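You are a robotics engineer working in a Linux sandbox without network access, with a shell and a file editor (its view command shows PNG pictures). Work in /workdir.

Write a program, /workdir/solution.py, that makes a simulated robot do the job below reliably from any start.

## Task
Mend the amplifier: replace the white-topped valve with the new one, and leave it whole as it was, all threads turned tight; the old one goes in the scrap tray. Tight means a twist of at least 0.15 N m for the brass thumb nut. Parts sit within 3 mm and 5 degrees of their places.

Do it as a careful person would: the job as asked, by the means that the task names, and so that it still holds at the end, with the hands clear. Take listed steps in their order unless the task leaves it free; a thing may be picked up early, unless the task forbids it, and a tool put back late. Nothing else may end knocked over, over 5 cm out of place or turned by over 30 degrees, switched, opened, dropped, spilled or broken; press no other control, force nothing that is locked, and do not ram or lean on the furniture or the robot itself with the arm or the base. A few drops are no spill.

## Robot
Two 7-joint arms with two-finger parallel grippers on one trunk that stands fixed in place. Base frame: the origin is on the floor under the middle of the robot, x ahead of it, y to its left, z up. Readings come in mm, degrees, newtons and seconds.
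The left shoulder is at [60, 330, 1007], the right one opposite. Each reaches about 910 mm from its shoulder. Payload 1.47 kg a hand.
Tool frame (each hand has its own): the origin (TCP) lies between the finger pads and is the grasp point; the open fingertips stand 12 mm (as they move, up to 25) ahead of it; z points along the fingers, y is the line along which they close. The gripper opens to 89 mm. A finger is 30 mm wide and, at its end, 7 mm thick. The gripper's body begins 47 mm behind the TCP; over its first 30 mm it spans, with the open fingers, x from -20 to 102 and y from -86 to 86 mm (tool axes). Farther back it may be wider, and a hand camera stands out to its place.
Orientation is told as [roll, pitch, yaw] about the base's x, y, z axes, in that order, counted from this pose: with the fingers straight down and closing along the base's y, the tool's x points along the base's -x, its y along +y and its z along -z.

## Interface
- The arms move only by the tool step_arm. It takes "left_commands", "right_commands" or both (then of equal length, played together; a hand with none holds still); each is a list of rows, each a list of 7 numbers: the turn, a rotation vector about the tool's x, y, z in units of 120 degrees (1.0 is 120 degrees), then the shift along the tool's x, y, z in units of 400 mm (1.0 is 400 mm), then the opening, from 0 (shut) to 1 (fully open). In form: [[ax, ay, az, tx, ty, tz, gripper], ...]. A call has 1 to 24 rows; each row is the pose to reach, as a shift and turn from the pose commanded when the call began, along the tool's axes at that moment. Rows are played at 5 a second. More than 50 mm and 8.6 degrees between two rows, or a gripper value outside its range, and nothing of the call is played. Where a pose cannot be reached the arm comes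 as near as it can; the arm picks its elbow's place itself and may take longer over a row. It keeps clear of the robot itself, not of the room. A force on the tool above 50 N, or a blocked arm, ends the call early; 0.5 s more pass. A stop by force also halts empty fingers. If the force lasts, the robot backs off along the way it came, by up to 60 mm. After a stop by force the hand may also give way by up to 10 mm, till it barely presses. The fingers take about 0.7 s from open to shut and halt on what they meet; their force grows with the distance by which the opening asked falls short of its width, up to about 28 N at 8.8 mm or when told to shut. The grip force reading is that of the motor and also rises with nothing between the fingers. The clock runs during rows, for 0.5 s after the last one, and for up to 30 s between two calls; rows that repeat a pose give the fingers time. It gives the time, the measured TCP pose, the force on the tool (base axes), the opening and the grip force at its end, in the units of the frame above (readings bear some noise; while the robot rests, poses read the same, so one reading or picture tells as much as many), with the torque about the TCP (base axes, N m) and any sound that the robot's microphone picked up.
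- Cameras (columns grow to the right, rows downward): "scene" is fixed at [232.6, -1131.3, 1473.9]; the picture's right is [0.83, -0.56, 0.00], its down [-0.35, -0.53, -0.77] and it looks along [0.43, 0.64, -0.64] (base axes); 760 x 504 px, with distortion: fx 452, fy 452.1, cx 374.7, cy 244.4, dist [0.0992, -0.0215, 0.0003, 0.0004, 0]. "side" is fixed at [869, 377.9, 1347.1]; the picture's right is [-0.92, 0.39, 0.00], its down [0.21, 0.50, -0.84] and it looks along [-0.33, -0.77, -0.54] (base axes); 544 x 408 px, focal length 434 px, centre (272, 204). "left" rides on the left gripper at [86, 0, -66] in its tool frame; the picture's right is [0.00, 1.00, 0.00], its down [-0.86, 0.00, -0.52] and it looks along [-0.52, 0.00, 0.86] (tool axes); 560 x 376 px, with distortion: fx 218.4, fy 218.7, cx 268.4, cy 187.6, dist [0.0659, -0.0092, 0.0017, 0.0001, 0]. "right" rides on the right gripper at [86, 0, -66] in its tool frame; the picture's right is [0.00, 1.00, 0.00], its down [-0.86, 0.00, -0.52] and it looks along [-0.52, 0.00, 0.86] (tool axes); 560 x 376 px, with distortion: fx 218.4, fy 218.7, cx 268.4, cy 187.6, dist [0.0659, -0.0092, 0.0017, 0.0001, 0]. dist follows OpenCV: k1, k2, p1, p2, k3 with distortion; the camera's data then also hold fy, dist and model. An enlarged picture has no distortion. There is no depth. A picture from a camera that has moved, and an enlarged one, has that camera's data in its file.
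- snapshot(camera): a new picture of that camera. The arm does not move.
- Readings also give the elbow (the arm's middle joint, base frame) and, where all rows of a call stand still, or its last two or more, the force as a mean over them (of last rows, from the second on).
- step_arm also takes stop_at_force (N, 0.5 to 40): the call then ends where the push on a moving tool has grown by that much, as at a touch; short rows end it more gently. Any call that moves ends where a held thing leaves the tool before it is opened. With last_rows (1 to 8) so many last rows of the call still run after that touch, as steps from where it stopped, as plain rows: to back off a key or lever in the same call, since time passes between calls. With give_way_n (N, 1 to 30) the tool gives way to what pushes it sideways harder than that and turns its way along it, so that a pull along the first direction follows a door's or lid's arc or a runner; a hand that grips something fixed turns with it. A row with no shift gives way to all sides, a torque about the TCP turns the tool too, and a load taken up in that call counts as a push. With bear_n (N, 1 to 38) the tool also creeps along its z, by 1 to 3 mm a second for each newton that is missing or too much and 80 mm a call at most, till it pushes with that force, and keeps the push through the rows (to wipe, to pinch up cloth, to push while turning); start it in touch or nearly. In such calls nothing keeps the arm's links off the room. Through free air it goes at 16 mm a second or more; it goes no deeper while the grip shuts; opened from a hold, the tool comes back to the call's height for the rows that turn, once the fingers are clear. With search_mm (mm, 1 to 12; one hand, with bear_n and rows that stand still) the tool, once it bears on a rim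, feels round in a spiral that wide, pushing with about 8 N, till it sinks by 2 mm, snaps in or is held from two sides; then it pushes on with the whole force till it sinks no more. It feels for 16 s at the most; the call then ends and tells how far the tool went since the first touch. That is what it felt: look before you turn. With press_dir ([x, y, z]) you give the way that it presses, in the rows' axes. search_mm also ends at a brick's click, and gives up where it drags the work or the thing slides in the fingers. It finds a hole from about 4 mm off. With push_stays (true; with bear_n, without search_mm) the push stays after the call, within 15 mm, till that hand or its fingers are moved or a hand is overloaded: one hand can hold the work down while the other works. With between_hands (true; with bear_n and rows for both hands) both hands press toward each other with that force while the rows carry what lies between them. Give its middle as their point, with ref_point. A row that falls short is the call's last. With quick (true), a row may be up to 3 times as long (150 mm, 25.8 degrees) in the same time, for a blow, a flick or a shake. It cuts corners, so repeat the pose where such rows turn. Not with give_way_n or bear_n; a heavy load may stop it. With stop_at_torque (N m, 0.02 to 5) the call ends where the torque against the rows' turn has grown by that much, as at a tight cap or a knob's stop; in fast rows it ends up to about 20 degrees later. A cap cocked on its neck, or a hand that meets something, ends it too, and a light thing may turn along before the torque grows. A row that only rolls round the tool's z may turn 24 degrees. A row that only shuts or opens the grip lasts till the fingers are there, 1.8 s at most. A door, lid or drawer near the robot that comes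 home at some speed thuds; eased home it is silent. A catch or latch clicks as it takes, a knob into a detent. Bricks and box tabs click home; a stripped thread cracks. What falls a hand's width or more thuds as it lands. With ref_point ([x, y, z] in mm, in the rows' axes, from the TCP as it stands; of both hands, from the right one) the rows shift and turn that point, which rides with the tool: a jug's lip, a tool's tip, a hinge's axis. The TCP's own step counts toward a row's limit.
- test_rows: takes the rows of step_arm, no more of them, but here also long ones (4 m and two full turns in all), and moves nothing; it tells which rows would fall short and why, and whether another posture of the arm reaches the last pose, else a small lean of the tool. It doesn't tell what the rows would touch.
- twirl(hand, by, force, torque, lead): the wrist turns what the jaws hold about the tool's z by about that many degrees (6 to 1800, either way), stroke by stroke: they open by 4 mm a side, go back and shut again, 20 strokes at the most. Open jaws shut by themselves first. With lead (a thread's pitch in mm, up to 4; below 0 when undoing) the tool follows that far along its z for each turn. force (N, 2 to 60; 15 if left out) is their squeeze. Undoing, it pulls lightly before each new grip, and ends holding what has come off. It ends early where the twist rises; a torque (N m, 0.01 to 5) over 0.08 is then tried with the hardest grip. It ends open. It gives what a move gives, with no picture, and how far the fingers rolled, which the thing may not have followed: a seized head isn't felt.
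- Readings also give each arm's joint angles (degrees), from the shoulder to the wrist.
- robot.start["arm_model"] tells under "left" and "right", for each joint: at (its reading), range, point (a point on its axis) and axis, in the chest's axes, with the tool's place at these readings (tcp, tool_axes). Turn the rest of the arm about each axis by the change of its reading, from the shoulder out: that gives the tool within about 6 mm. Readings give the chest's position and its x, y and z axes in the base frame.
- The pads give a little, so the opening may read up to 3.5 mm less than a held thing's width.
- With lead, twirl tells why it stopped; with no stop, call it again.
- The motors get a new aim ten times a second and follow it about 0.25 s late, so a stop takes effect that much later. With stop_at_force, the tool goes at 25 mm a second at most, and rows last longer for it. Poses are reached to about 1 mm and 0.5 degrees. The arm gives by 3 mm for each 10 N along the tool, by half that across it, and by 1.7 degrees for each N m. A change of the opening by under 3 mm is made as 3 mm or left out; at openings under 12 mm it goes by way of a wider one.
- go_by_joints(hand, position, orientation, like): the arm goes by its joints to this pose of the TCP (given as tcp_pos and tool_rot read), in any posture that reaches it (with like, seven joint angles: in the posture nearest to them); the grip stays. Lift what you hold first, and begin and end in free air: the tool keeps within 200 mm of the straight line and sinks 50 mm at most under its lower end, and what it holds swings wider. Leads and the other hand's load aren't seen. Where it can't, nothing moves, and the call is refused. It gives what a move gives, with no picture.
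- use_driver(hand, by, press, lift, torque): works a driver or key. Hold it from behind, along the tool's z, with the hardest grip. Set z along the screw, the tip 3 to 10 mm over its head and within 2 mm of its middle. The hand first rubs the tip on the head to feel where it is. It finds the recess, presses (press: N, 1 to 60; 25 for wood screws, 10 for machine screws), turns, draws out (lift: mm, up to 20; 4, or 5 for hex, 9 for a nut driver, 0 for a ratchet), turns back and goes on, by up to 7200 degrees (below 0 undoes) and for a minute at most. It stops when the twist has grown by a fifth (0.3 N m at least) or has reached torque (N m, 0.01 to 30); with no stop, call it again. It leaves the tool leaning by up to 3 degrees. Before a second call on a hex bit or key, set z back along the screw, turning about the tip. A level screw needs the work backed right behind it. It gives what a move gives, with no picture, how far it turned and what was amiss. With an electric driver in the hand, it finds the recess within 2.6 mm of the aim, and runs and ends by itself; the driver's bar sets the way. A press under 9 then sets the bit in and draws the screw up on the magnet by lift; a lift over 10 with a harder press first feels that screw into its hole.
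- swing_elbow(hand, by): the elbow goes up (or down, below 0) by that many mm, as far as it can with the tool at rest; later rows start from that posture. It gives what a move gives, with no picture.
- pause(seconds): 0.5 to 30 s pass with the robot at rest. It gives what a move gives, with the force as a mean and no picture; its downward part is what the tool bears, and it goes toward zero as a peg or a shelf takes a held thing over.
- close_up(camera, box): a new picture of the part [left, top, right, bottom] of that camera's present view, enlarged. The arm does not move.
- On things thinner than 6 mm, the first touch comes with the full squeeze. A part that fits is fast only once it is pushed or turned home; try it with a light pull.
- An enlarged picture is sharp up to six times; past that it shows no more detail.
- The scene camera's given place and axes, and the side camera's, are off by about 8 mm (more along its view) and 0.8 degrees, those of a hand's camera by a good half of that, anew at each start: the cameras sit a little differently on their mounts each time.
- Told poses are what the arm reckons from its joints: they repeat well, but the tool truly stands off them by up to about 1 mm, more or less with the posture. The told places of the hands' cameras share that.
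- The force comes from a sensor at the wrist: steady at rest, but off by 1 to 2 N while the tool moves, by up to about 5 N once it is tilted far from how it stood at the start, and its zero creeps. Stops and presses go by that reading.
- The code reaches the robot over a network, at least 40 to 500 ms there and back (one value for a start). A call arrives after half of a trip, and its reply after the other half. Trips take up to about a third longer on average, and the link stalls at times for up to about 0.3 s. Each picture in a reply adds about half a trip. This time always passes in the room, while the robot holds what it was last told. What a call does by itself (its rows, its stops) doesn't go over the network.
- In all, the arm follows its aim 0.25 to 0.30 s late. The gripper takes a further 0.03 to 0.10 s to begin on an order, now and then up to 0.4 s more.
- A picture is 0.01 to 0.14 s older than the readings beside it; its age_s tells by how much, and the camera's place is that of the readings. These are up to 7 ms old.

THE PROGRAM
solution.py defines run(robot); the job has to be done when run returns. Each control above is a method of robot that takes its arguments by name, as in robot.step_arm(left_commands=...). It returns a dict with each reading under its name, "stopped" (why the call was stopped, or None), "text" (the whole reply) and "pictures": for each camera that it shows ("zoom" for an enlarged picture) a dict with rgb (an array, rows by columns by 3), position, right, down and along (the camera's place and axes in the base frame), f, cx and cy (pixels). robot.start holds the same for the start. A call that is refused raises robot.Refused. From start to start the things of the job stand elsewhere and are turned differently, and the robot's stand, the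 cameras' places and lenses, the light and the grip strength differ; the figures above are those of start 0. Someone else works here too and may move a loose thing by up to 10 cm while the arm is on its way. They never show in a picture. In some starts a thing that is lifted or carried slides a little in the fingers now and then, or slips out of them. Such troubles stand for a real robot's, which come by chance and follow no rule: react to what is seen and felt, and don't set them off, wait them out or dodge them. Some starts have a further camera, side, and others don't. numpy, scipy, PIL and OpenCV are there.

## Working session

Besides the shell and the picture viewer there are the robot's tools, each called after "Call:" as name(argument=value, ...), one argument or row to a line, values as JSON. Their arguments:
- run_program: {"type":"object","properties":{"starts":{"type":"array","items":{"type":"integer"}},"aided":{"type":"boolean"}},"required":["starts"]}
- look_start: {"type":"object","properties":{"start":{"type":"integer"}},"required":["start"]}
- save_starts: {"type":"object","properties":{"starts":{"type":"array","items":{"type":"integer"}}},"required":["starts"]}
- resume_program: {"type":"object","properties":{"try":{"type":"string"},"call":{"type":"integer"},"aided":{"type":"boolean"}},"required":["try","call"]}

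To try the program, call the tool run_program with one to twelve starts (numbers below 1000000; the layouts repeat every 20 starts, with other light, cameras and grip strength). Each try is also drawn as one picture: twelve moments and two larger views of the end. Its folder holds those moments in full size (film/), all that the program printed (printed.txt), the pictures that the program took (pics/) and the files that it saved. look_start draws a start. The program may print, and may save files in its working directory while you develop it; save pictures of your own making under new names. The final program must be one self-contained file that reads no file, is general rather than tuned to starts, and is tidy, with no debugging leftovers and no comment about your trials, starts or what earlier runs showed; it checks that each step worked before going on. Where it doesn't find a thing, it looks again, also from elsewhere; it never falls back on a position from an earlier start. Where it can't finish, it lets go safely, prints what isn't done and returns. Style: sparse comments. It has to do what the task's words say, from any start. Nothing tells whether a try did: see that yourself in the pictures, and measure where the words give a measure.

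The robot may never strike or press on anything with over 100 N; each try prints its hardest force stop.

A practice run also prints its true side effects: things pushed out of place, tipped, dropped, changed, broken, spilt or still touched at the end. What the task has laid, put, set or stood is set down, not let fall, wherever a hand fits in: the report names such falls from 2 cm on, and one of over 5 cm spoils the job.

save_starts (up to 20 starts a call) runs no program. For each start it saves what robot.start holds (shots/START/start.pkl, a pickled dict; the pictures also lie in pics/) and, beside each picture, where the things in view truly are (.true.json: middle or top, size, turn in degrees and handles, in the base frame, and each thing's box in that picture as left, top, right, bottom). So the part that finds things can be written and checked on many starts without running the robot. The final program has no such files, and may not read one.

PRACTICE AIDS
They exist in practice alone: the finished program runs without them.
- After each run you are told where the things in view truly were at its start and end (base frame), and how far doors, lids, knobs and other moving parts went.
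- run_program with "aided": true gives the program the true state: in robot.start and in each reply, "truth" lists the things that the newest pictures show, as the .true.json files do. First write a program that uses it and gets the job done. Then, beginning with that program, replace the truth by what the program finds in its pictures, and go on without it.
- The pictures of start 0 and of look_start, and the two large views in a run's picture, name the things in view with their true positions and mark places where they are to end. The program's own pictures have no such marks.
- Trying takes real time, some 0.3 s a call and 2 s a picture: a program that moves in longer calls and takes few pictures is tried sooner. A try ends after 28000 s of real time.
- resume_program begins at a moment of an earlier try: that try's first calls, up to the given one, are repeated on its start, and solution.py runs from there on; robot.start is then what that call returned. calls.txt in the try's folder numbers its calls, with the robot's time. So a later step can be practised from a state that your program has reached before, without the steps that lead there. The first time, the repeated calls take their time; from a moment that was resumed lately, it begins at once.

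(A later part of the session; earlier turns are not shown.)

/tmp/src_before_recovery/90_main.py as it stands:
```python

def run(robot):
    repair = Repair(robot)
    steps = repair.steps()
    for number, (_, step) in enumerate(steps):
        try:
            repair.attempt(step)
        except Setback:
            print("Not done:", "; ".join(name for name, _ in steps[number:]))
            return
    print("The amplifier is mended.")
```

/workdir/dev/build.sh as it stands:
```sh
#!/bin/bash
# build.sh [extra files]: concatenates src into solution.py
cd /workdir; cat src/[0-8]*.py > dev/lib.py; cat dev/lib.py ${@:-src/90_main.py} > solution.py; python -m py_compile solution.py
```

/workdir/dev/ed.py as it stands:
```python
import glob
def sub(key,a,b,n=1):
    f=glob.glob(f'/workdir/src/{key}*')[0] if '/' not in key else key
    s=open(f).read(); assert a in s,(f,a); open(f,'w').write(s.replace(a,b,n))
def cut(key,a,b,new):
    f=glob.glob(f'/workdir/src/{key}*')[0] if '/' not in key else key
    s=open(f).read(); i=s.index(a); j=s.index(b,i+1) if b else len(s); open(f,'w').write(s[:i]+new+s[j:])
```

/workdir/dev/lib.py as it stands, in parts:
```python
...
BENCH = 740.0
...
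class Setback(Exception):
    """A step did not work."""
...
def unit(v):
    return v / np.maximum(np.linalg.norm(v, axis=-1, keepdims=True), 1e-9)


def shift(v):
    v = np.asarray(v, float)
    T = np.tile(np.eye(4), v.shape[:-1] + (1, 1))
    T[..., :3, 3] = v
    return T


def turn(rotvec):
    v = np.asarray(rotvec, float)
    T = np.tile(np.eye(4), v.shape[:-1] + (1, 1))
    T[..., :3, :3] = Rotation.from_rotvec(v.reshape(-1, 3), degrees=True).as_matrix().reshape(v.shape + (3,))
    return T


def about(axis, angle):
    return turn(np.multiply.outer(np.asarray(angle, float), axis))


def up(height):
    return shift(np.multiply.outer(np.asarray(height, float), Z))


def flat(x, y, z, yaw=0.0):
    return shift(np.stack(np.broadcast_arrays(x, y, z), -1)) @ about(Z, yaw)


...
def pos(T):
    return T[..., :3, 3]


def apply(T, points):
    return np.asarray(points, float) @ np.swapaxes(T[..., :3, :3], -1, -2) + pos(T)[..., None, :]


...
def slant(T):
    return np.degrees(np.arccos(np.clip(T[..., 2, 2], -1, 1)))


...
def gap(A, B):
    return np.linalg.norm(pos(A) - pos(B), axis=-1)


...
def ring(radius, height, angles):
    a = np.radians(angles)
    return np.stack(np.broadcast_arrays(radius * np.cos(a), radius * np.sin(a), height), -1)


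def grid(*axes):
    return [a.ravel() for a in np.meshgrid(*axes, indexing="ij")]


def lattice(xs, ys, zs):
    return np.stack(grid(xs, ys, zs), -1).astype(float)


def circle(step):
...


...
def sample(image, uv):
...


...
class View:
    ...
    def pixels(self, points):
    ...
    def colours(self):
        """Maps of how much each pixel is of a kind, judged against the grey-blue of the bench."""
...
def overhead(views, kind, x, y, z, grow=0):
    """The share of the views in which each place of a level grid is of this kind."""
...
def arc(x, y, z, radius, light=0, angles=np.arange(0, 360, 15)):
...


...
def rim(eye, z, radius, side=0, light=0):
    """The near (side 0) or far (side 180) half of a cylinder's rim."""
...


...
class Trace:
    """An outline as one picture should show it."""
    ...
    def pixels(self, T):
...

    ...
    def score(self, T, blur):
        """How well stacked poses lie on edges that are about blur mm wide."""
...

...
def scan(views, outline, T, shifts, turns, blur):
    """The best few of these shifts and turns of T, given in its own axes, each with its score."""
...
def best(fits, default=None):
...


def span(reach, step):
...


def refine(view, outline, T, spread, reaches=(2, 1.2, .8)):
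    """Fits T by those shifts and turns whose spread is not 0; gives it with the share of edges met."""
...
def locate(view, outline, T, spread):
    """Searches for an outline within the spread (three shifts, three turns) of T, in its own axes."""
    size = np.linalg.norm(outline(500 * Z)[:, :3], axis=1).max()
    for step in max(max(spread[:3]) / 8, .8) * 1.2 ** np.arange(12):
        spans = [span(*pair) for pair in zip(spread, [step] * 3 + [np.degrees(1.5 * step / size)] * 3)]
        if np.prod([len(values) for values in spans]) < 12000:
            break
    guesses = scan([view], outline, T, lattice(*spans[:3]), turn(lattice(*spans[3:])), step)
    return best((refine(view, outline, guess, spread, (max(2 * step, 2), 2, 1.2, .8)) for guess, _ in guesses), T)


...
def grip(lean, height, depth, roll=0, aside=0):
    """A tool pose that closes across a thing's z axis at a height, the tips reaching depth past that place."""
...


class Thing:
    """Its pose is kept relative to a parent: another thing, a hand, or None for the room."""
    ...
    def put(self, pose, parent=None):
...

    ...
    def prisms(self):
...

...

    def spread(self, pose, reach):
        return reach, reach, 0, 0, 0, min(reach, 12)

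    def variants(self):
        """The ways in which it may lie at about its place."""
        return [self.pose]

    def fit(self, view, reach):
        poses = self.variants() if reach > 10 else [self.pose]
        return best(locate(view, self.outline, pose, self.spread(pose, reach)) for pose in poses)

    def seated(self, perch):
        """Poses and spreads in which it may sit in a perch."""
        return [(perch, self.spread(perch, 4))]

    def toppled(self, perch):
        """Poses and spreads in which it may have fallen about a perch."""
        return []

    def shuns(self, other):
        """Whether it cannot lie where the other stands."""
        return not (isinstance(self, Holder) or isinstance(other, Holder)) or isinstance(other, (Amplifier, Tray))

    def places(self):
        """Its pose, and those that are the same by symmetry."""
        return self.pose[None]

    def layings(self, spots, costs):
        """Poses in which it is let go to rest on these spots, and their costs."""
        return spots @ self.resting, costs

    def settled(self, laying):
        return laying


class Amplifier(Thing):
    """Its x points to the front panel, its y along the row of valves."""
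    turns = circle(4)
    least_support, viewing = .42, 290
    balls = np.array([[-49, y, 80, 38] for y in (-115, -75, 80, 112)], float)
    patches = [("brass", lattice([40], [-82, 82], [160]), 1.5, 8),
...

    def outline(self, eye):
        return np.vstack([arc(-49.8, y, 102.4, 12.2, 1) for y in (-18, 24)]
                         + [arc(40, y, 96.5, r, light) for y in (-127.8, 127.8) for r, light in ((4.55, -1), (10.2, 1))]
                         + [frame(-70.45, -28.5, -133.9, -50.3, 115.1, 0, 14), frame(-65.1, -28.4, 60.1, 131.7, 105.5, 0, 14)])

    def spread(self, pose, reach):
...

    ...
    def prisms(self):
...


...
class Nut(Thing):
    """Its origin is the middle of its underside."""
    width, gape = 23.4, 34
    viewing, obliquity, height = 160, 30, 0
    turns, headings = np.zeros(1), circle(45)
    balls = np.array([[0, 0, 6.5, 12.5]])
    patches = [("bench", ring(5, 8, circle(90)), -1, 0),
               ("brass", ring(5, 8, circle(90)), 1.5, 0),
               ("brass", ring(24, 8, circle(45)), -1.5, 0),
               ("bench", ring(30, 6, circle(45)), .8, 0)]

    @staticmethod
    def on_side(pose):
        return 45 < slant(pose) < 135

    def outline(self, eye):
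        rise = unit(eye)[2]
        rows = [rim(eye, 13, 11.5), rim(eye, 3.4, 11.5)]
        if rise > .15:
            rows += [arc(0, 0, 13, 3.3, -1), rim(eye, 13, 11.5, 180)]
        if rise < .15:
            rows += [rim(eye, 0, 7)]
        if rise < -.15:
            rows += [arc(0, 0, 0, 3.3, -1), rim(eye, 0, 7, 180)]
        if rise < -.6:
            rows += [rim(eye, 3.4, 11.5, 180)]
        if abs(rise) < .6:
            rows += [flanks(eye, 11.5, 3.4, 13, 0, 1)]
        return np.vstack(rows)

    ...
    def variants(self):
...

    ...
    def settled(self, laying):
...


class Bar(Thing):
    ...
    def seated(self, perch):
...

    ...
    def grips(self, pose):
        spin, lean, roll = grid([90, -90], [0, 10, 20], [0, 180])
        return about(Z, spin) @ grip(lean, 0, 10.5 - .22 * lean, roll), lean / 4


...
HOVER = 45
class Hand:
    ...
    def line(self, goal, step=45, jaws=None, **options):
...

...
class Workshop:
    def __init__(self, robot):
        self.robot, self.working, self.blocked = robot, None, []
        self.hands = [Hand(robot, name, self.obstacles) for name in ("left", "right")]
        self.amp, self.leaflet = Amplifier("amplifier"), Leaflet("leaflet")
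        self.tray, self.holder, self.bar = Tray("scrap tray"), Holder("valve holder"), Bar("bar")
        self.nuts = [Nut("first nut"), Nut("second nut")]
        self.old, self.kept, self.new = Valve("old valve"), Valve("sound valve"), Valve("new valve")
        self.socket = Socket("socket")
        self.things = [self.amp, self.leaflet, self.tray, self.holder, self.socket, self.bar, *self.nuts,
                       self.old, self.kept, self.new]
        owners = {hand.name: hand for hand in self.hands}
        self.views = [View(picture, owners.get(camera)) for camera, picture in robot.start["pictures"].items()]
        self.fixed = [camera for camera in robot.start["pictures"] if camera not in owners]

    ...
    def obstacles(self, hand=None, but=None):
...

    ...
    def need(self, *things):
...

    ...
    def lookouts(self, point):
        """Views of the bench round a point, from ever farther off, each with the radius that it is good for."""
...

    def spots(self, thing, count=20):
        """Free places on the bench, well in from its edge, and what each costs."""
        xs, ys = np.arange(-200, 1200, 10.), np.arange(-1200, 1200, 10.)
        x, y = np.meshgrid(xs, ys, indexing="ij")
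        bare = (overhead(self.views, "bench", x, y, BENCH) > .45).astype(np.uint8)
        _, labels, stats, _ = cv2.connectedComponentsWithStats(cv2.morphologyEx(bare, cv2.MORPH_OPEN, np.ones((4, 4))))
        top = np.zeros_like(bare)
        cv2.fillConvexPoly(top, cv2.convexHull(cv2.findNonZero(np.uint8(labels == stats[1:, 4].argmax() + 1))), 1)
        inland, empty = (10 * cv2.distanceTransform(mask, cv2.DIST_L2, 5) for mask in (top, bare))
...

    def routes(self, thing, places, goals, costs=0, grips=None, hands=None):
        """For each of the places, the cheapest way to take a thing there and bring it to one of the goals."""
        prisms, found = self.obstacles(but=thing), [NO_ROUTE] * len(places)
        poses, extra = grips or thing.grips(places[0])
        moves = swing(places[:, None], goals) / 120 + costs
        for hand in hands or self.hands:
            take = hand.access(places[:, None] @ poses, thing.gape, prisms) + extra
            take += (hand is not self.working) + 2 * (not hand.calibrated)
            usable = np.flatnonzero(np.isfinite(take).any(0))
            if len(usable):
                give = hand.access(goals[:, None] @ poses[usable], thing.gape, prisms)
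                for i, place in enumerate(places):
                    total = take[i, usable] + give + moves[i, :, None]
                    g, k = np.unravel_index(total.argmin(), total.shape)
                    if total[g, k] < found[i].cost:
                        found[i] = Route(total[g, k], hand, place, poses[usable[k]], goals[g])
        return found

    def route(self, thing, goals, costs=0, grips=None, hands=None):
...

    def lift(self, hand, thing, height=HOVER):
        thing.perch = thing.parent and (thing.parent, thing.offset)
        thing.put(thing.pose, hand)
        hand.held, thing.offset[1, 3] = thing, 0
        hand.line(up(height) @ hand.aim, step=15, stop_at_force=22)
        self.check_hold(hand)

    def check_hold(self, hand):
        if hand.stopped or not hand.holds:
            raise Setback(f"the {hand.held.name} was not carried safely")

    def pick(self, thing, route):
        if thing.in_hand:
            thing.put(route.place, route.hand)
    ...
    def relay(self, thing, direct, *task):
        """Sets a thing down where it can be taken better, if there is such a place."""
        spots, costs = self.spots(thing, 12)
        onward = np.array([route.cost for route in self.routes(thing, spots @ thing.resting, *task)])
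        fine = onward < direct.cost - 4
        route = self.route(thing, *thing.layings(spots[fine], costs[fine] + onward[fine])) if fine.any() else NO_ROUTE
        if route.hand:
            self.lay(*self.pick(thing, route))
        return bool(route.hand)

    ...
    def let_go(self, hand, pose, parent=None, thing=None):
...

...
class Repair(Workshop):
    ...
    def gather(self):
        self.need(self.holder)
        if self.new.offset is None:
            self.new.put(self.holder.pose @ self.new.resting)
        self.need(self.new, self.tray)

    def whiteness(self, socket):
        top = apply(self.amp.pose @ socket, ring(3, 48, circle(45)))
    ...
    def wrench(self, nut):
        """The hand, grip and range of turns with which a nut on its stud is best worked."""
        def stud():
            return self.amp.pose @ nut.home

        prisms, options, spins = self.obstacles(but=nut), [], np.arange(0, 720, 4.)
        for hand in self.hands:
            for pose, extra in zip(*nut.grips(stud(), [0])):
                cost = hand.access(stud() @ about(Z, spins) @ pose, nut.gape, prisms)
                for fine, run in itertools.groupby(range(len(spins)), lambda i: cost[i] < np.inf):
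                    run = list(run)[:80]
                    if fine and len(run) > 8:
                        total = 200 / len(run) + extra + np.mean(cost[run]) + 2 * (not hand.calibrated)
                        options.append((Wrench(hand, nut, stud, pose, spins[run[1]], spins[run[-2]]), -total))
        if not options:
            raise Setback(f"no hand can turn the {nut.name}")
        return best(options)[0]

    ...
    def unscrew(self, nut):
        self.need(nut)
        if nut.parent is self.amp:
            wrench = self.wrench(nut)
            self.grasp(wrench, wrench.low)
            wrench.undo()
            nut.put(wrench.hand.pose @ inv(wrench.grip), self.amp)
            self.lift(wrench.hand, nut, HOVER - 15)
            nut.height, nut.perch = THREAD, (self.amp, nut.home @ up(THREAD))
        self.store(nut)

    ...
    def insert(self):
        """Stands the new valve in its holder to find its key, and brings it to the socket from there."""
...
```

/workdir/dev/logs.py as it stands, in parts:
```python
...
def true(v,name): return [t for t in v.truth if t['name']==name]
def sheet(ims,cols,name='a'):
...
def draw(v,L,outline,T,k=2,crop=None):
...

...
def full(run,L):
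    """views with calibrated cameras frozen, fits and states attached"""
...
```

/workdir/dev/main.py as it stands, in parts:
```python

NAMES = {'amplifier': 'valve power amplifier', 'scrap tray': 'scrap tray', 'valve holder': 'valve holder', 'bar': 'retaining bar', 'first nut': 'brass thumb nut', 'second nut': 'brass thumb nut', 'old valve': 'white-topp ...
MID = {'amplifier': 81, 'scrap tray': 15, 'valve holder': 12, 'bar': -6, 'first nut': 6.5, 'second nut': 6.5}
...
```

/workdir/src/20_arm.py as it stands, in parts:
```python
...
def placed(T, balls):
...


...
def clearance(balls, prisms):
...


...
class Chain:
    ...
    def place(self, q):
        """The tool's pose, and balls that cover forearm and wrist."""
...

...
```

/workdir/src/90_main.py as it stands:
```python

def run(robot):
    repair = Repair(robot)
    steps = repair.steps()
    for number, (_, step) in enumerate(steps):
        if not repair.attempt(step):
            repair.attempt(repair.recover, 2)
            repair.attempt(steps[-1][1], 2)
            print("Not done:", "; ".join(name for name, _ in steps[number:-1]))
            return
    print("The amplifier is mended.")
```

View /workdir/dev/a.png

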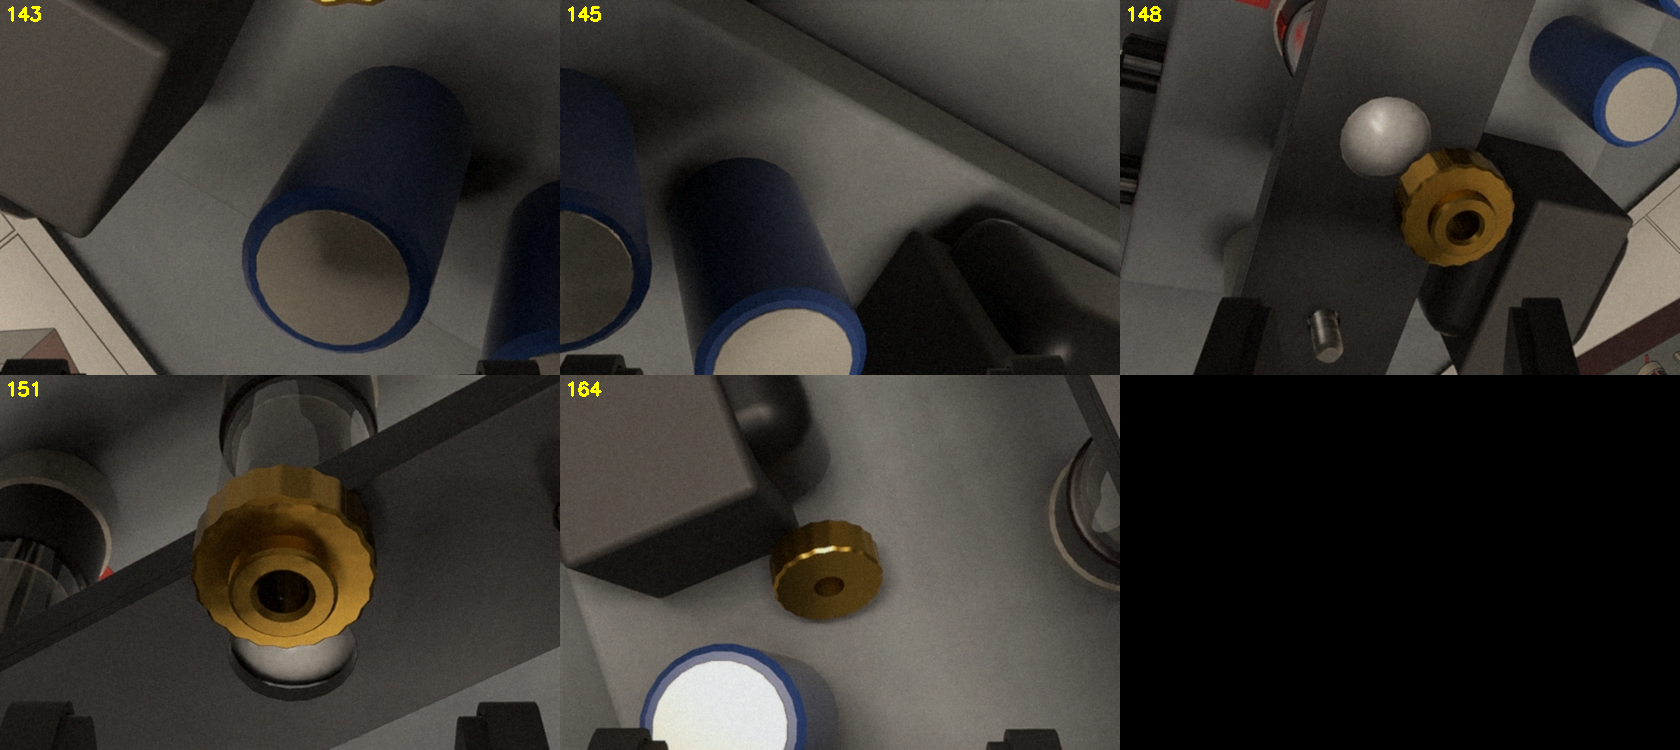

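```bash
cd /workdir; cat > /tmp/a.py <<'E'
import sys; sys.path.insert(0,'/workdir/dev')
from logs import *; import lib as L; from lib import *
ims=[]
for run,ns in (('022_start35',(148,151,164)),):
    V=full(run,L)
    for v in V:
        if v.n in ns:
            t=Nut('n'); t.put(v.fits[0]['prior'])
            if v.n==151: t.put(v.fits[0]['pose'])
            F=[locate(v,t.outline,p,t.spread(p,14)) for p in t.variants()]
            print(v.n,[round(float(s),2) for p,s in F])
            ims+=[draw(v,L,t.outline,F[i][0],2,(500,400)) for i in (0,1,2+np.argmax([s for p,s in F[2:]]))]
sheet(ims,3)
E
python /tmp/a.py
```

```text
148 [0.71, 0.45, 0.56, 0.58, 0.65, 0.71, 0.59, 0.59, 0.62, 0.66, 0.55, 0.53]
151 [0.72, 0.52, 0.6, 0.57, 0.73, 0.67, 0.62, 0.63, 0.54, 0.64, 0.64, 0.59]
164 [0.55, 0.5, 0.39, 0.46, 0.57, 0.67, 0.68, 0.45, 0.51, 0.43, 0.43, 0.44]
```

View /workdir/dev/a.png

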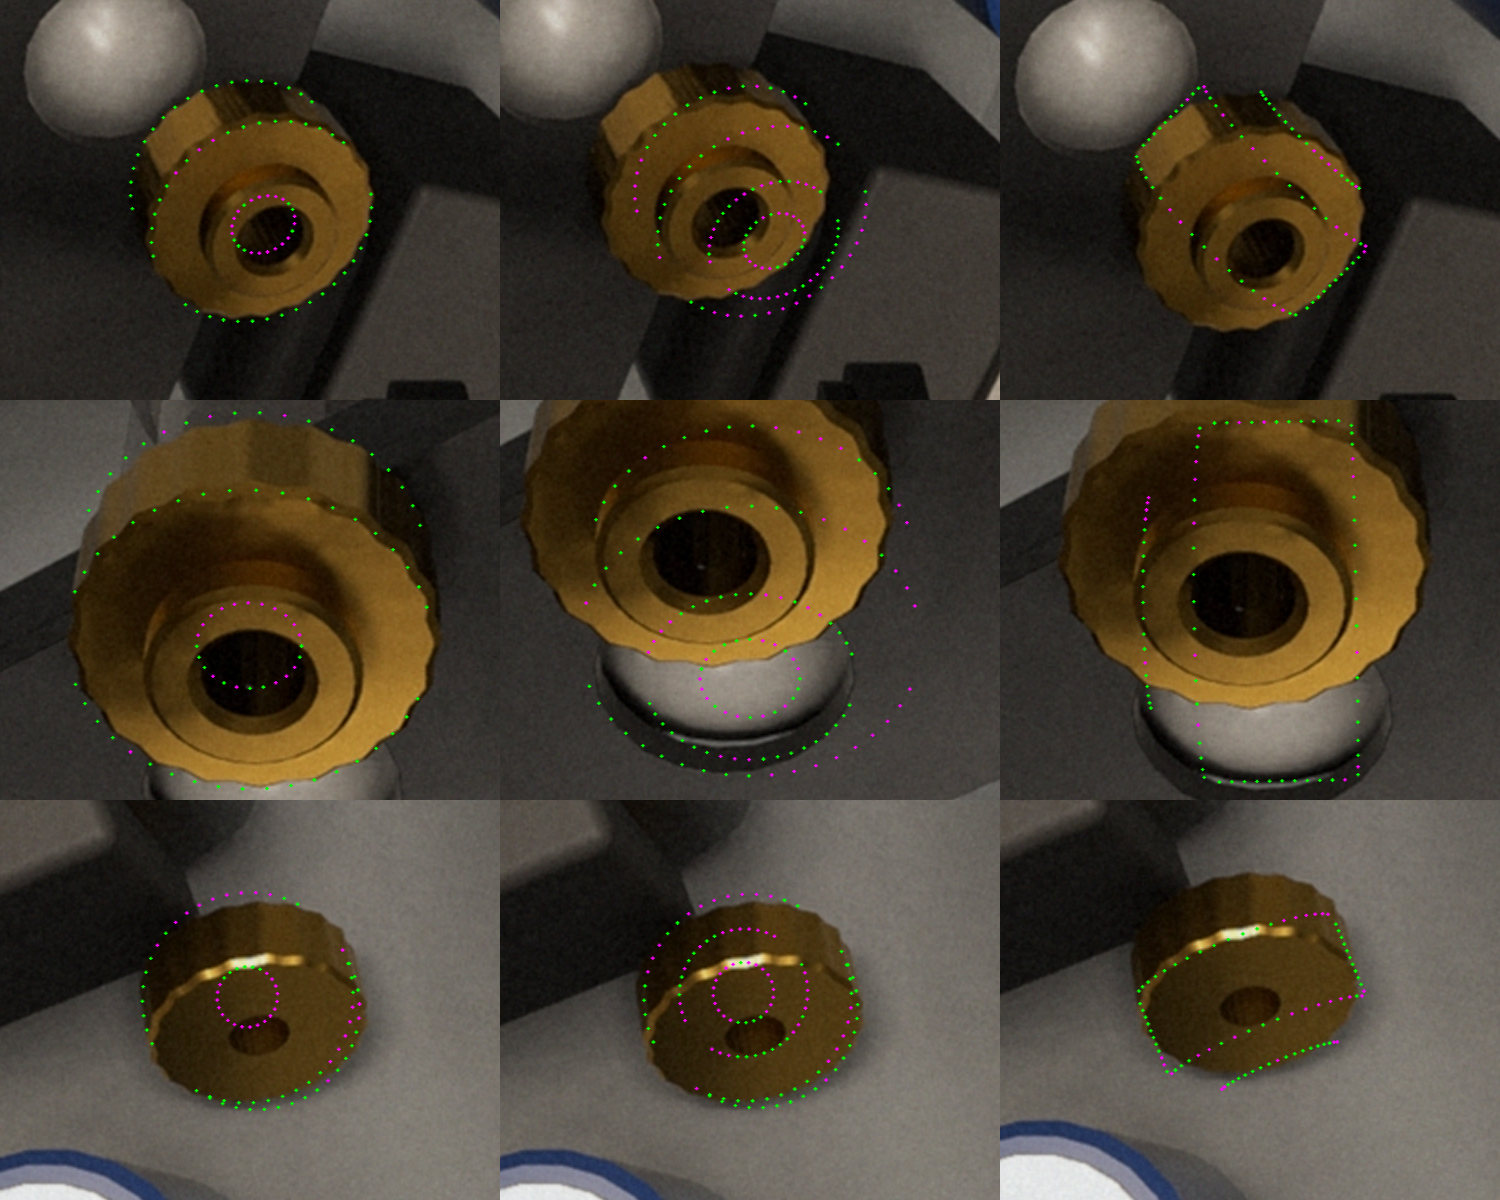

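```bash
cd /workdir; cat > /tmp/e.py <<'E'
import sys; sys.path.insert(0,'dev')
from ed import *
cut('40','''    def spread(self, pose, reach):
        return (0, reach, reach, 20, 0, 0) if self.on_side''','''    def settled(self, laying):
        return flat(*pos(laying)[:2], BENCH)''','''    def spread(self, pose, reach):
        if self.leans(pose):
            return reach, reach, reach, 15, 15, 0
        return (0, reach, reach, 20, 0, 0) if self.on_side(pose) else (reach, reach, 0, 0, 0, 0)

    def fit(self, view, reach):
        """Where it may have tumbled, the other ways of lying are tried; the more brass one covers, the better."""
        def merit(fit):
            rims = apply(fit[0], np.vstack([ring(r, z, circle(20)) for r, z in ((12, 13), (12, 3.4), (7, 0))]))
            hull = cv2.convexHull(view.pixels(rims).astype(np.int32))
            inside = cv2.fillConvexPoly(np.zeros_like(view.clear), hull, 1)
            area = (22 * view.focal[0] / gap(view.pose, fit[0])) ** 2
            return fit[1] + (inside * view.colours["brass"]).sum() / area - .15 * self.leans(fit[0])

        fits = [super().fit(view, reach)]
        middle = apply(fits[0][0], [[0, 0, 6.5]])[0] - 5 * self.on_side(self.pose) * Z
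        for tilts, step in (([0, 180], 360), ([90], 36), ([30, 60, 120, 150], 60)) if reach > 10 else ():
            if max(fits, key=merit)[1] < .8:
                tilt, heading = grid(tilts, circle(step))
                poses = shift(middle) @ flat(0, 0, 5 * np.sin(np.radians(tilt)), heading) @ about(Y, tilt) @ up(-6.5)
                fits += [locate(view, self.outline, pose, self.spread(pose, 4)) for pose in poses]
        return max(fits, key=merit)

    def shuns(self, other):
        return isinstance(other, (Nut, Leaflet))

    def places(self):
        return self.pose @ about(Z, [0] if self.in_hand else circle(15))

    def grips_from_above(self, aside=0):
        lean, aside = grid([0, 4, 8, 12, 20], aside)
        a = np.radians(lean)
        return grip(lean, 8, (6.1 - (15 + abs(aside)) * np.sin(a)) / np.cos(a), 0, aside), lean / 4 + abs(aside) / 2

    def grips(self, pose):
        """Upright it is best taken from above; a corner of the pads reaches under things and turns it over."""
        lying = int(round(slant(pose) / 90))
        leans, height, inset = (([30, 45, 60], 8, 4.3), ([45, 55, 65, 78, 90, 110, 130], 8.2, 7),
                                ([120, 127, 135, 155, 180], 5.5, 4.3))[lying]
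        lean, roll, side = grid(leans, [0, 180], [-1, 1])
        corners = grip(lean, height, inset, roll, side * (15 - inset)), 4 + lean / 15
        return corners if lying else [np.concatenate(pair) for pair in zip(self.grips_from_above([0, 9, -9]), corners)]

    def layings(self, spots, costs):
        tilt, height, extra = np.array([[0, 0, 0], [20, 11, 4], [35, 9, 4.5], [35, 13, 5], [52, 12, 7], [52, 19, 9],
                                        [90, 13, 14], [90, 22, 15], [180, 13, 20]]).T
        return (spots[:, None] @ up(height) @ about(Y, tilt)).reshape(-1, 4, 4), np.add.outer(costs, extra).ravel()

''')
sub('40','''    def outline(self, eye):
        rise = unit(eye)[2]''','''    @staticmethod
    def leans(pose):
        return 4 < slant(pose) % 90 < 86

    def outline(self, eye):
        rise = unit(eye)[2]''')
cut('40','''    def variants(self):
        """The ways''','''    def seated(self, perch):''','''    def fit(self, view, reach):
        return locate(view, self.outline, self.pose, self.spread(self.pose, reach))

''')
cut('40','''    def variants(self):
        return [self.pose, shift''','''    def seated(self, perch):
        return [(perch, (4, 4, 12''','''    def fit(self, view, reach):
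        """Far from its place it may also lie the other way round."""
        turns = about(Z, [0, 180] if reach > 10 else [0])
        poses = shift(pos(self.pose)) @ turns @ shift(-pos(self.pose)) @ self.pose
        return best(locate(view, self.outline, pose, self.spread(pose, reach)) for pose in poses)

''')
sub('70','nut.grips(stud(), [0])','nut.grips_from_above()')
# bar: grips off its middle
sub('40','''        spin, lean, roll = grid([90, -90], [0, 10, 20], [0, 180])
        return about(Z, spin) @ grip(lean, 0, 10.5 - .22 * lean, roll), lean / 4''','''        along, spin, lean, roll = grid([0, 20, -20, 42, -42], [90, -90], [0, 10, 20], [0, 180])
        return flat(0, along, 0, spin) @ grip(lean, 0, 10.5 - .22 * lean, roll), lean / 4 + abs(along) / 4''')
E
python /tmp/e.py; dev/build.sh; grep -n "variants" src/*; cat > /tmp/a.py <<'E'
import sys,time; sys.path.insert(0,'/workdir/dev')
from logs import *; import lib as L; from lib import *
np.set_printoptions(precision=1, suppress=True, linewidth=170)
for d in sorted(glob.glob('/workdir/runs/022*')+glob.glob('/workdir/runs/01[6-9]*')):
    run=d.split('/')[-1]
    for v in full(run,L):
        for f in v.fits[:1]:
            if 'nut' in f['thing'] and f['reach']>10:
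                t=Nut('n'); t.put(f['prior']); t0=time.time()
                T,s=t.fit(v,f['reach']); m=apply(T,[[0,0,6.5]])[0]
                c=min(true(v,'brass thumb nut'),key=lambda x:np.linalg.norm(m-x['centre']))
                e=m-c['centre']
                if c['tilt'] or slant(T)>1 or np.linalg.norm(e)>2.5 or s<.8: print(run,v.n,'sup %.2f (was %.2f)'%(s,f['sup']),'tilt %.0f/%s'%(slant(T),c['tilt']),e,'%.1fs'%(time.time()-t0))
E
python /tmp/a.py
```

```text
022_start22 338 sup 0.84 (was 0.82) tilt 90/90 [0.3 1.1 0.5] 2.7s
022_start23 344 sup 0.77 (was 0.82) tilt 90/90 [ 1.8 -0.9  0.5] 19.2s
022_start35 143 sup 0.35 (was 0.45) tilt 90/180 [ 75.1  65.9 -92.5] 18.7s
022_start35 145 sup 0.39 (was 0.37) tilt 90/180 [ 76.9  28.4 -92.5] 15.7s
022_start35 148 sup 0.73 (was 0.71) tilt 0/180 [-0.9 -0.6 -0.5] 17.7s
022_start35 164 sup 0.92 (was 0.65) tilt 51/58 [-0.6  0.4 -2.8] 14.0s
022_start38 90 sup 0.72 (was 0.72) tilt 0/180 [-2.2 -1.1 -0.5] 16.3s
022_start38 109 sup 0.71 (was 0.71) tilt 0/180 [-0.8 -0.2  0.5] 19.6s
```

```bash
cd /workdir; cat > /tmp/e.py <<'E'
import sys; sys.path.insert(0,'dev')
from ed import *
sub('40','rows += [arc(0, 0, 0, 3.3, -1), rim(eye, 0, 7, 180)]','rows += [arc(0, 0, 0, 3.3, 1), rim(eye, 0, 7, 180)]')
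sub('40','fits += [locate(view, self.outline, pose, self.spread(pose, 4)) for pose in poses]','fits += [refine(view, self.outline, pose, self.spread(pose, 5), (5, 3.5, 2, 1.2, .8)) for pose in poses]')
sub('40','''(([0, 180], 360), ([90], 36), ([30, 60, 120, 150], 60))''','''(([0, 180], 360), ([90], 20), ([30, 60, 120, 150], 40))''')
E
python /tmp/e.py; dev/build.sh; sed -i 's/^                if c\[.tilt.\] or/                if c["tilt"] and np.linalg.norm(e)<20: ims.append(draw(v,L,t.outline,T,2,(420,360)))\n&/; s/^np.set_print/ims=[]\n&/' /tmp/a.py; echo 'sheet(ims,3)' >> /tmp/a.py; python /tmp/a.py
```

```text
022_start22 338 sup 0.82 (was 0.82) tilt 90/90 [0.3 1.1 0.5] 1.1s
022_start23 344 sup 0.58 (was 0.82) tilt 90/90 [ 4.7 -4.2  0.5] 4.5s
022_start35 143 sup 0.29 (was 0.45) tilt 90/180 [ 72.7  67.2 -92.5] 4.3s
022_start35 145 sup 0.48 (was 0.37) tilt 60/180 [ 75.   32.8 -92.2] 4.1s
022_start35 148 sup 0.84 (was 0.71) tilt 180/180 [ 1.  -0.9 -0.5] 0.2s
022_start35 164 sup 0.79 (was 0.65) tilt 57/58 [0.3 1.4 2.7] 2.8s
022_start38 90 sup 0.92 (was 0.72) tilt 180/180 [-0.5 -0.6 -0.5] 0.3s
022_start38 109 sup 0.83 (was 0.71) tilt 180/180 [ 0.7 -0.7  0.5] 0.3s
```

View /workdir/dev/a.png

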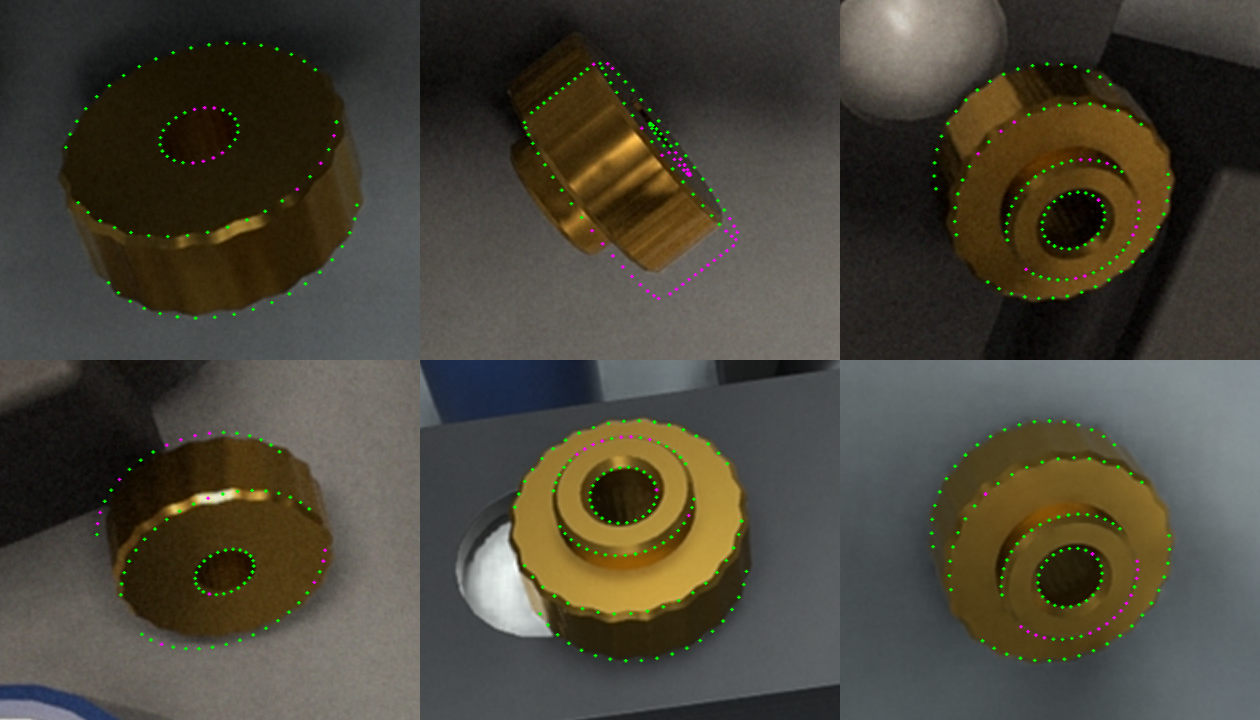

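```bash
cd /workdir; cat > /tmp/e.py <<'E'
import sys; sys.path.insert(0,'dev')
from ed import *
sub('40','fits += [refine(view, self.outline, pose, self.spread(pose, 5), (5, 3.5, 2, 1.2, .8)) for pose in poses]','fits += [locate(view, self.outline, pose, self.spread(pose, 9)) for pose in poses]')
sub('40','''(([0, 180], 360), ([90], 20), ([30, 60, 120, 150], 40))''','''(([0, 180], 360), ([90], 36), ([30, 60, 120, 150], 72))''')
sub('40','return reach, reach, reach, 15, 15, 0','return (min(reach, 6),) * 3 + (20, 20, 0)')
sub('40','if max(fits, key=merit)[1] < .8:','if max(fits, key=merit)[1] < .78:')

cut('60','    def spots(self, thing, count=20):','    def routes(self','''    def bench_map(self, x, y):
        """How far each place of a 10 mm grid lies inside the bench's edge, and from all that is not bare bench."""
        bare = (overhead(self.views, "bench", x, y, BENCH) > .45).astype(np.uint8)
        _, labels, stats, _ = cv2.connectedComponentsWithStats(cv2.morphologyEx(bare, cv2.MORPH_OPEN, np.ones((4, 4))))
        top = np.zeros_like(bare)
        cv2.fillConvexPoly(top, cv2.convexHull(cv2.findNonZero(np.uint8(labels == stats[1:, 4].argmax() + 1))), 1)
        return [10 * cv2.distanceTransform(mask, cv2.DIST_L2, 5) for mask in (top, bare)]

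    def spots(self, thing, count=14):
        """The best free places on the bench for each hand, well in from the edge, and what each costs."""
        x, y = np.meshgrid(np.arange(-200, 1200, 10.), np.arange(-1200, 1200, 10.), indexing="ij")
        inland, empty = self.bench_map(x, y)
        reaches = np.array([np.hypot(x - hand.chain.shoulder[0], y - hand.chain.shoulder[1]) for hand in self.hands])
        near = (empty > 25) & (reaches.min(0) < 780) & (x % 20 == 0) & (y % 20 == 0)
        T = flat(x[near][:, None], y[near][:, None], BENCH, thing.headings)
        balls = placed(T @ thing.resting, thing.balls) * [1, 1, 0, 1]
        cells = (balls[..., 1::-1] - [y.min(), x.min()]) / 10
        edge, blank = ((sample(distances, cells) - balls[..., 3]).min(-1) for distances in (inland, empty))
        room = clearance(balls, self.obstacles(but=thing) + self.blocked + self.reserved * isinstance(thing, Nut))
        cost = gap(T, thing.pose) / 100 + np.where((edge > 25) & (blank > 12) & (room > 22), 0, np.inf)
        for distance, wanted in ((edge, 120), (room, 70), (clearance(balls, self.holder.prisms()), 90)):
            cost += 9 * (1 - np.minimum(distance / wanted, 1)) ** 2
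        chosen = np.zeros(len(T), bool)
        for reach in reaches[:, near]:
            rank = cost.min(1) + np.maximum(reach - 700, 0) / 12
            for _ in range(count):
                i = rank.argmin()
                chosen[i], rank[gap(T[:, 0], T[i, 0]) < 35] = True, np.inf
        fine = chosen[:, None] & np.isfinite(cost)
        if not fine.any():
            if not thing.in_hand:
                list(self.lookouts(pos(thing.pose) * [1, 1, 0] + BENCH * Z))
            raise Setback(f"there is no room on the bench for the {thing.name}")
        return T[fine], cost[fine]

    def reserve(self, thing):
        """Keeps nuts off the place where a thing would best be stored."""
        stored, goal = copy.copy(thing), self.route(thing, *thing.layings(*self.spots(thing))).goal
        stored.put(thing.pose if goal is None else goal)
        self.reserved = stored.prisms()

''')
sub('60','self.robot, self.working, self.blocked = robot, None, []','self.robot, self.working, self.blocked, self.reserved = robot, None, [], []')
sub('60','spots, costs = self.spots(thing, 12)','spots, costs = self.spots(thing, 9)')
sub('70','''        self.need(self.new, self.tray)
''','''        self.need(self.new, self.tray)
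        self.reserve(self.bar)
''')
cut('60','    def lift(self, hand, thing','    def check_hold','''    def lift(self, hand, thing, height=HOVER):
        start, parent = hand.aim, thing.parent
        thing.perch = parent and (parent, thing.offset)
        thing.put(thing.pose, hand)
        hand.held, thing.offset[1, 3] = thing, 0
        if not hand.line(up(height) @ start, step=15, stop_at_force=22) and hand.holds:
            hand.line(start, step=5, stop_at_force=6)
            self.let_go(hand, thing.pose, parent)
            thing.sure = False
            raise Setback(f"the {thing.name} is stuck")
        self.check_hold(hand)

''')
sub('70','self.lift(wrench.hand, nut, HOVER - 15)','self.lift(wrench.hand, nut, 14)')
E
python /tmp/e.py; dev/build.sh; python /tmp/a.py
```

```text
022_start22 338 sup 0.83 (was 0.82) tilt 90/90 [0.3 1.1 0.5] 2.4s
022_start23 344 sup 0.75 (was 0.82) tilt 90/90 [ 2.7 -2.2  0.5] 17.2s
022_start35 143 sup 0.45 (was 0.45) tilt 90/180 [ 66.7  79.2 -92.5] 16.2s
022_start35 145 sup 0.48 (was 0.37) tilt 90/180 [ 81.3  25.1 -92.5] 15.2s
022_start35 148 sup 0.85 (was 0.71) tilt 180/180 [ 1.  -0.9 -0.5] 0.3s
022_start35 164 sup 0.93 (was 0.65) tilt 51/58 [ 0.5  0.3 -5.4] 17.8s
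022_start38 90 sup 0.90 (was 0.72) tilt 180/180 [-0.5 -0.6 -0.5] 0.3s
022_start38 109 sup 0.72 (was 0.71) tilt 2/180 [ 0.  -0.5 -1.6] 19.4s
```

```bash
cd /workdir; cat > /tmp/e.py <<'E'
import sys; sys.path.insert(0,'dev')
from ed import *
sub('32','''    guesses = scan([view], outline, T, lattice(*spans[:3]), turn(lattice(*spans[3:])), step)
    return best((refine(view, outline, guess, spread, (max(2 * step, 2), 2, 1.2, .8)) for guess, _ in guesses), T)''','''    guesses = scan([view], outline, T, lattice(*spans[:3]), turn(lattice(*spans[3:])), step) + [(T, 0)]
    return best(refine(view, outline, guess, spread, (max(2 * step, 2), 2, 1.2, .8)) for guess, _ in guesses)''')
E
python /tmp/e.py; dev/build.sh; python /tmp/a.py
```

```text
022_start22 338 sup 0.83 (was 0.82) tilt 90/90 [0.3 1.1 0.5] 4.5s
022_start23 344 sup 0.75 (was 0.82) tilt 90/90 [ 2.7 -2.2  0.5] 18.0s
022_start35 143 sup 0.45 (was 0.45) tilt 90/180 [ 66.7  79.2 -92.5] 18.5s
022_start35 145 sup 0.48 (was 0.37) tilt 90/180 [ 81.3  25.1 -92.5] 17.7s
022_start35 148 sup 0.73 (was 0.71) tilt 0/180 [-0.9 -0.6 -0.5] 14.4s
022_start35 164 sup 0.93 (was 0.65) tilt 51/58 [ 0.5  0.3 -5.4] 16.9s
022_start38 90 sup 0.91 (was 0.72) tilt 180/180 [-0.5 -0.6 -0.5] 0.4s
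022_start38 109 sup 0.83 (was 0.71) tilt 180/180 [ 0.7 -0.7  0.5] 0.4s
```

```bash
cd /workdir; cat > /tmp/e.py <<'E'
import sys; sys.path.insert(0,'dev')
from ed import *
cut('40','''    def fit(self, view, reach):
        """Where it may have tumbled''','''    def shuns(self, other):
        return isinstance(other, (Nut''','''    def tumbled(self, pose, eye, tilts, headings):
        """Other ways of lying on the same ground, in which its head shows in the same place."""
        tilt, heading = grid(tilts, headings)
        turned, head = about(Z, heading) @ about(Y, tilt) @ up(-8.2), apply(pose, [[0, 0, 8.2]])[0]
        heights = apply(pose, self.rims)[:, 2].min() - apply(turned, self.rims)[..., 2].min(1)
        return shift(eye + np.outer((heights - eye[2]) / (head - eye)[2], head - eye)) @ turned

    def fit(self, view, reach):
        """Far from its place it may lie in any way; the more brass a pose covers, the likelier it is."""
        def merit(fit):
            hull = cv2.convexHull(view.pixels(apply(fit[0], self.rims)).astype(np.int32))
            inside = cv2.fillConvexPoly(np.zeros_like(view.clear), hull, 1)
            area = (22 * view.focal[0] / gap(view.pose, fit[0])) ** 2
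            return fit[1] + (inside * view.colours["brass"]).sum() / area - .15 * self.leans(fit[0])

        fits = [super().fit(view, reach)]
        for tilts, step in (([0, 180], 360), ([90], 36), ([30, 60, 120, 150], 72)) if reach > 10 else ():
            if max(fits, key=merit)[1] < .78:
                poses = self.tumbled(fits[0][0], pos(view.pose), tilts, circle(step))
                fits += [locate(view, self.outline, pose, self.spread(pose, 9)) for pose in poses]
        return max(fits, key=merit)

''')
sub('40','''    balls = np.array([[0, 0, 6.5, 12.5]])
''','''    balls = np.array([[0, 0, 6.5, 12.5]])
    rims = np.vstack([ring(radius, z, circle(20)) for radius, z in ((11.7, 13), (11.7, 3.4), (7, 0))])
''')
sub('40','return (min(reach, 6),) * 3 + (20, 20, 0)','return min(reach, 5), min(reach, 5), min(reach, 5), 20, 20, 0')
E
python /tmp/e.py; dev/build.sh; python /tmp/a.py
```

```text
022_start22 338 sup 0.83 (was 0.82) tilt 90/90 [0.2 1.  0.7] 4.3s
022_start23 344 sup 0.82 (was 0.82) tilt 90/90 [ 1.6 -0.9  0.7] 3.9s
022_start35 143 sup 0.47 (was 0.45) tilt 90/180 [ 67.   79.  -92.3] 15.4s
022_start35 145 sup 0.48 (was 0.37) tilt 90/180 [ 81.1  26.6 -92.5] 13.5s
022_start35 148 sup 0.73 (was 0.71) tilt 0/180 [-0.9 -0.6 -0.5] 14.0s
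022_start35 164 sup 0.93 (was 0.65) tilt 52/58 [ 0.4  0.5 -3.2] 15.8s
022_start38 90 sup 0.91 (was 0.72) tilt 180/180 [-0.5 -0.6 -0.5] 0.3s
022_start38 109 sup 0.71 (was 0.71) tilt 0/180 [-0.8 -0.2  0.5] 17.6s
```

```bash
cd /workdir; cat > /tmp/b.py <<'E'
import sys,time; sys.path.insert(0,'/workdir/dev')
from logs import *; import lib as L; from lib import *
np.set_printoptions(precision=2, suppress=True, linewidth=170)
for run,n in (('022_start38',109),('022_start35',148)):
    v=[v for v in full(run,L) if v.n==n][0]; f=v.fits[0]
    t=Nut('n'); t.put(f['prior']); T,s=Thing.fit(t,v,14); print(pos(T),s,[x['centre'] for x in true(v,'brass thumb nut')],pos(v.pose))
    P=t.tumbled(T,pos(v.pose),[180],[-180])[0]; print(pos(P),t.spread(P,9))
    for r in ((2,1.2,.8),(1,.8),(5,3,2,1.2,.8)):
        Q,s=refine(v,t.outline,P,t.spread(P,9),r); print(r,pos(Q),s)
    Q,s=locate(v,t.outline,P,t.spread(P,9)); print(pos(Q),s)
    tr=Trace(v,t.outline,P)
    for b in (.5,1.1): print(b,tr.score(shift(lattice(span(4,1),span(4,1),[0]))@P,b).reshape(9,9).max(1))
E
python /tmp/b.py
```

```text
[ 707.17 -328.17  740.  ] 0.7085542233637822 [[607.0, -32.0, 897.0], [708.0, -328.0, 746.0]] [ 631.95 -299.84  883.31]
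[ 709.07 -328.88  753.  ] (9, 9, 0, 0, 0, 0)
(2, 1.2, 0.8) [ 708.72 -328.72  753.  ] 0.8215557669892031
(1, 0.8) [ 708.72 -328.71  753.  ] 0.8214610103799516
(5, 3, 2, 1.2, 0.8) [ 708.71 -328.71  753.  ] 0.8215727117382178
[ 708.71 -328.72  753.  ] 0.8211933907841434
0.5 [0.24 0.26 0.33 0.59 0.61 0.34 0.34 0.29 0.25]
1.1 [0.41 0.41 0.55 0.71 0.75 0.59 0.51 0.49 0.42]
[ 696.09 -239.59  890.  ] 0.7087352389906659 [[616.0, -140.0, 897.0], [697.0, -239.0, 897.0]] [ 617.85 -223.97 1015.59]
[ 698.35 -240.05  903.  ] (9, 9, 0, 0, 0, 0)
(2, 1.2, 0.8) [ 698.04 -239.88  903.  ] 0.8181378833886956
(1, 0.8) [ 698.04 -239.88  903.  ] 0.8141630299451972
(5, 3, 2, 1.2, 0.8) [ 698.04 -239.88  903.  ] 0.8179632790950166
[ 698.03 -239.88  903.  ] 0.8193460825611564
0.5 [0.33 0.35 0.4  0.6  0.67 0.47 0.42 0.42 0.41]
1.1 [0.51 0.5  0.63 0.73 0.77 0.73 0.61 0.6  0.56]
```

```bash
cd /workdir; cat > /tmp/e.py <<'E'
import sys; sys.path.insert(0,'dev')
from ed import *
sub('40','gap(view.pose, fit[0])) ** 2','gap(view.pose, self.pose)) ** 2')
E
python /tmp/e.py; dev/build.sh; python /tmp/a.py
```

```text
022_start22 338 sup 0.83 (was 0.82) tilt 90/90 [0.2 1.  0.7] 4.0s
022_start23 344 sup 0.82 (was 0.82) tilt 90/90 [ 1.6 -0.9  0.7] 3.6s
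022_start35 143 sup 0.47 (was 0.45) tilt 90/180 [ 67.   79.  -92.3] 18.5s
022_start35 145 sup 0.48 (was 0.37) tilt 90/180 [ 81.1  26.6 -92.5] 14.7s
022_start35 148 sup 0.82 (was 0.71) tilt 180/180 [ 1.  -0.9 -0.5] 0.4s
022_start35 164 sup 0.93 (was 0.65) tilt 59/58 [ 0.   0.1 -2. ] 17.0s
022_start38 90 sup 0.91 (was 0.72) tilt 180/180 [-0.5 -0.6 -0.5] 0.4s
022_start38 109 sup 0.82 (was 0.71) tilt 180/180 [ 0.7 -0.7  0.5] 0.4s
```

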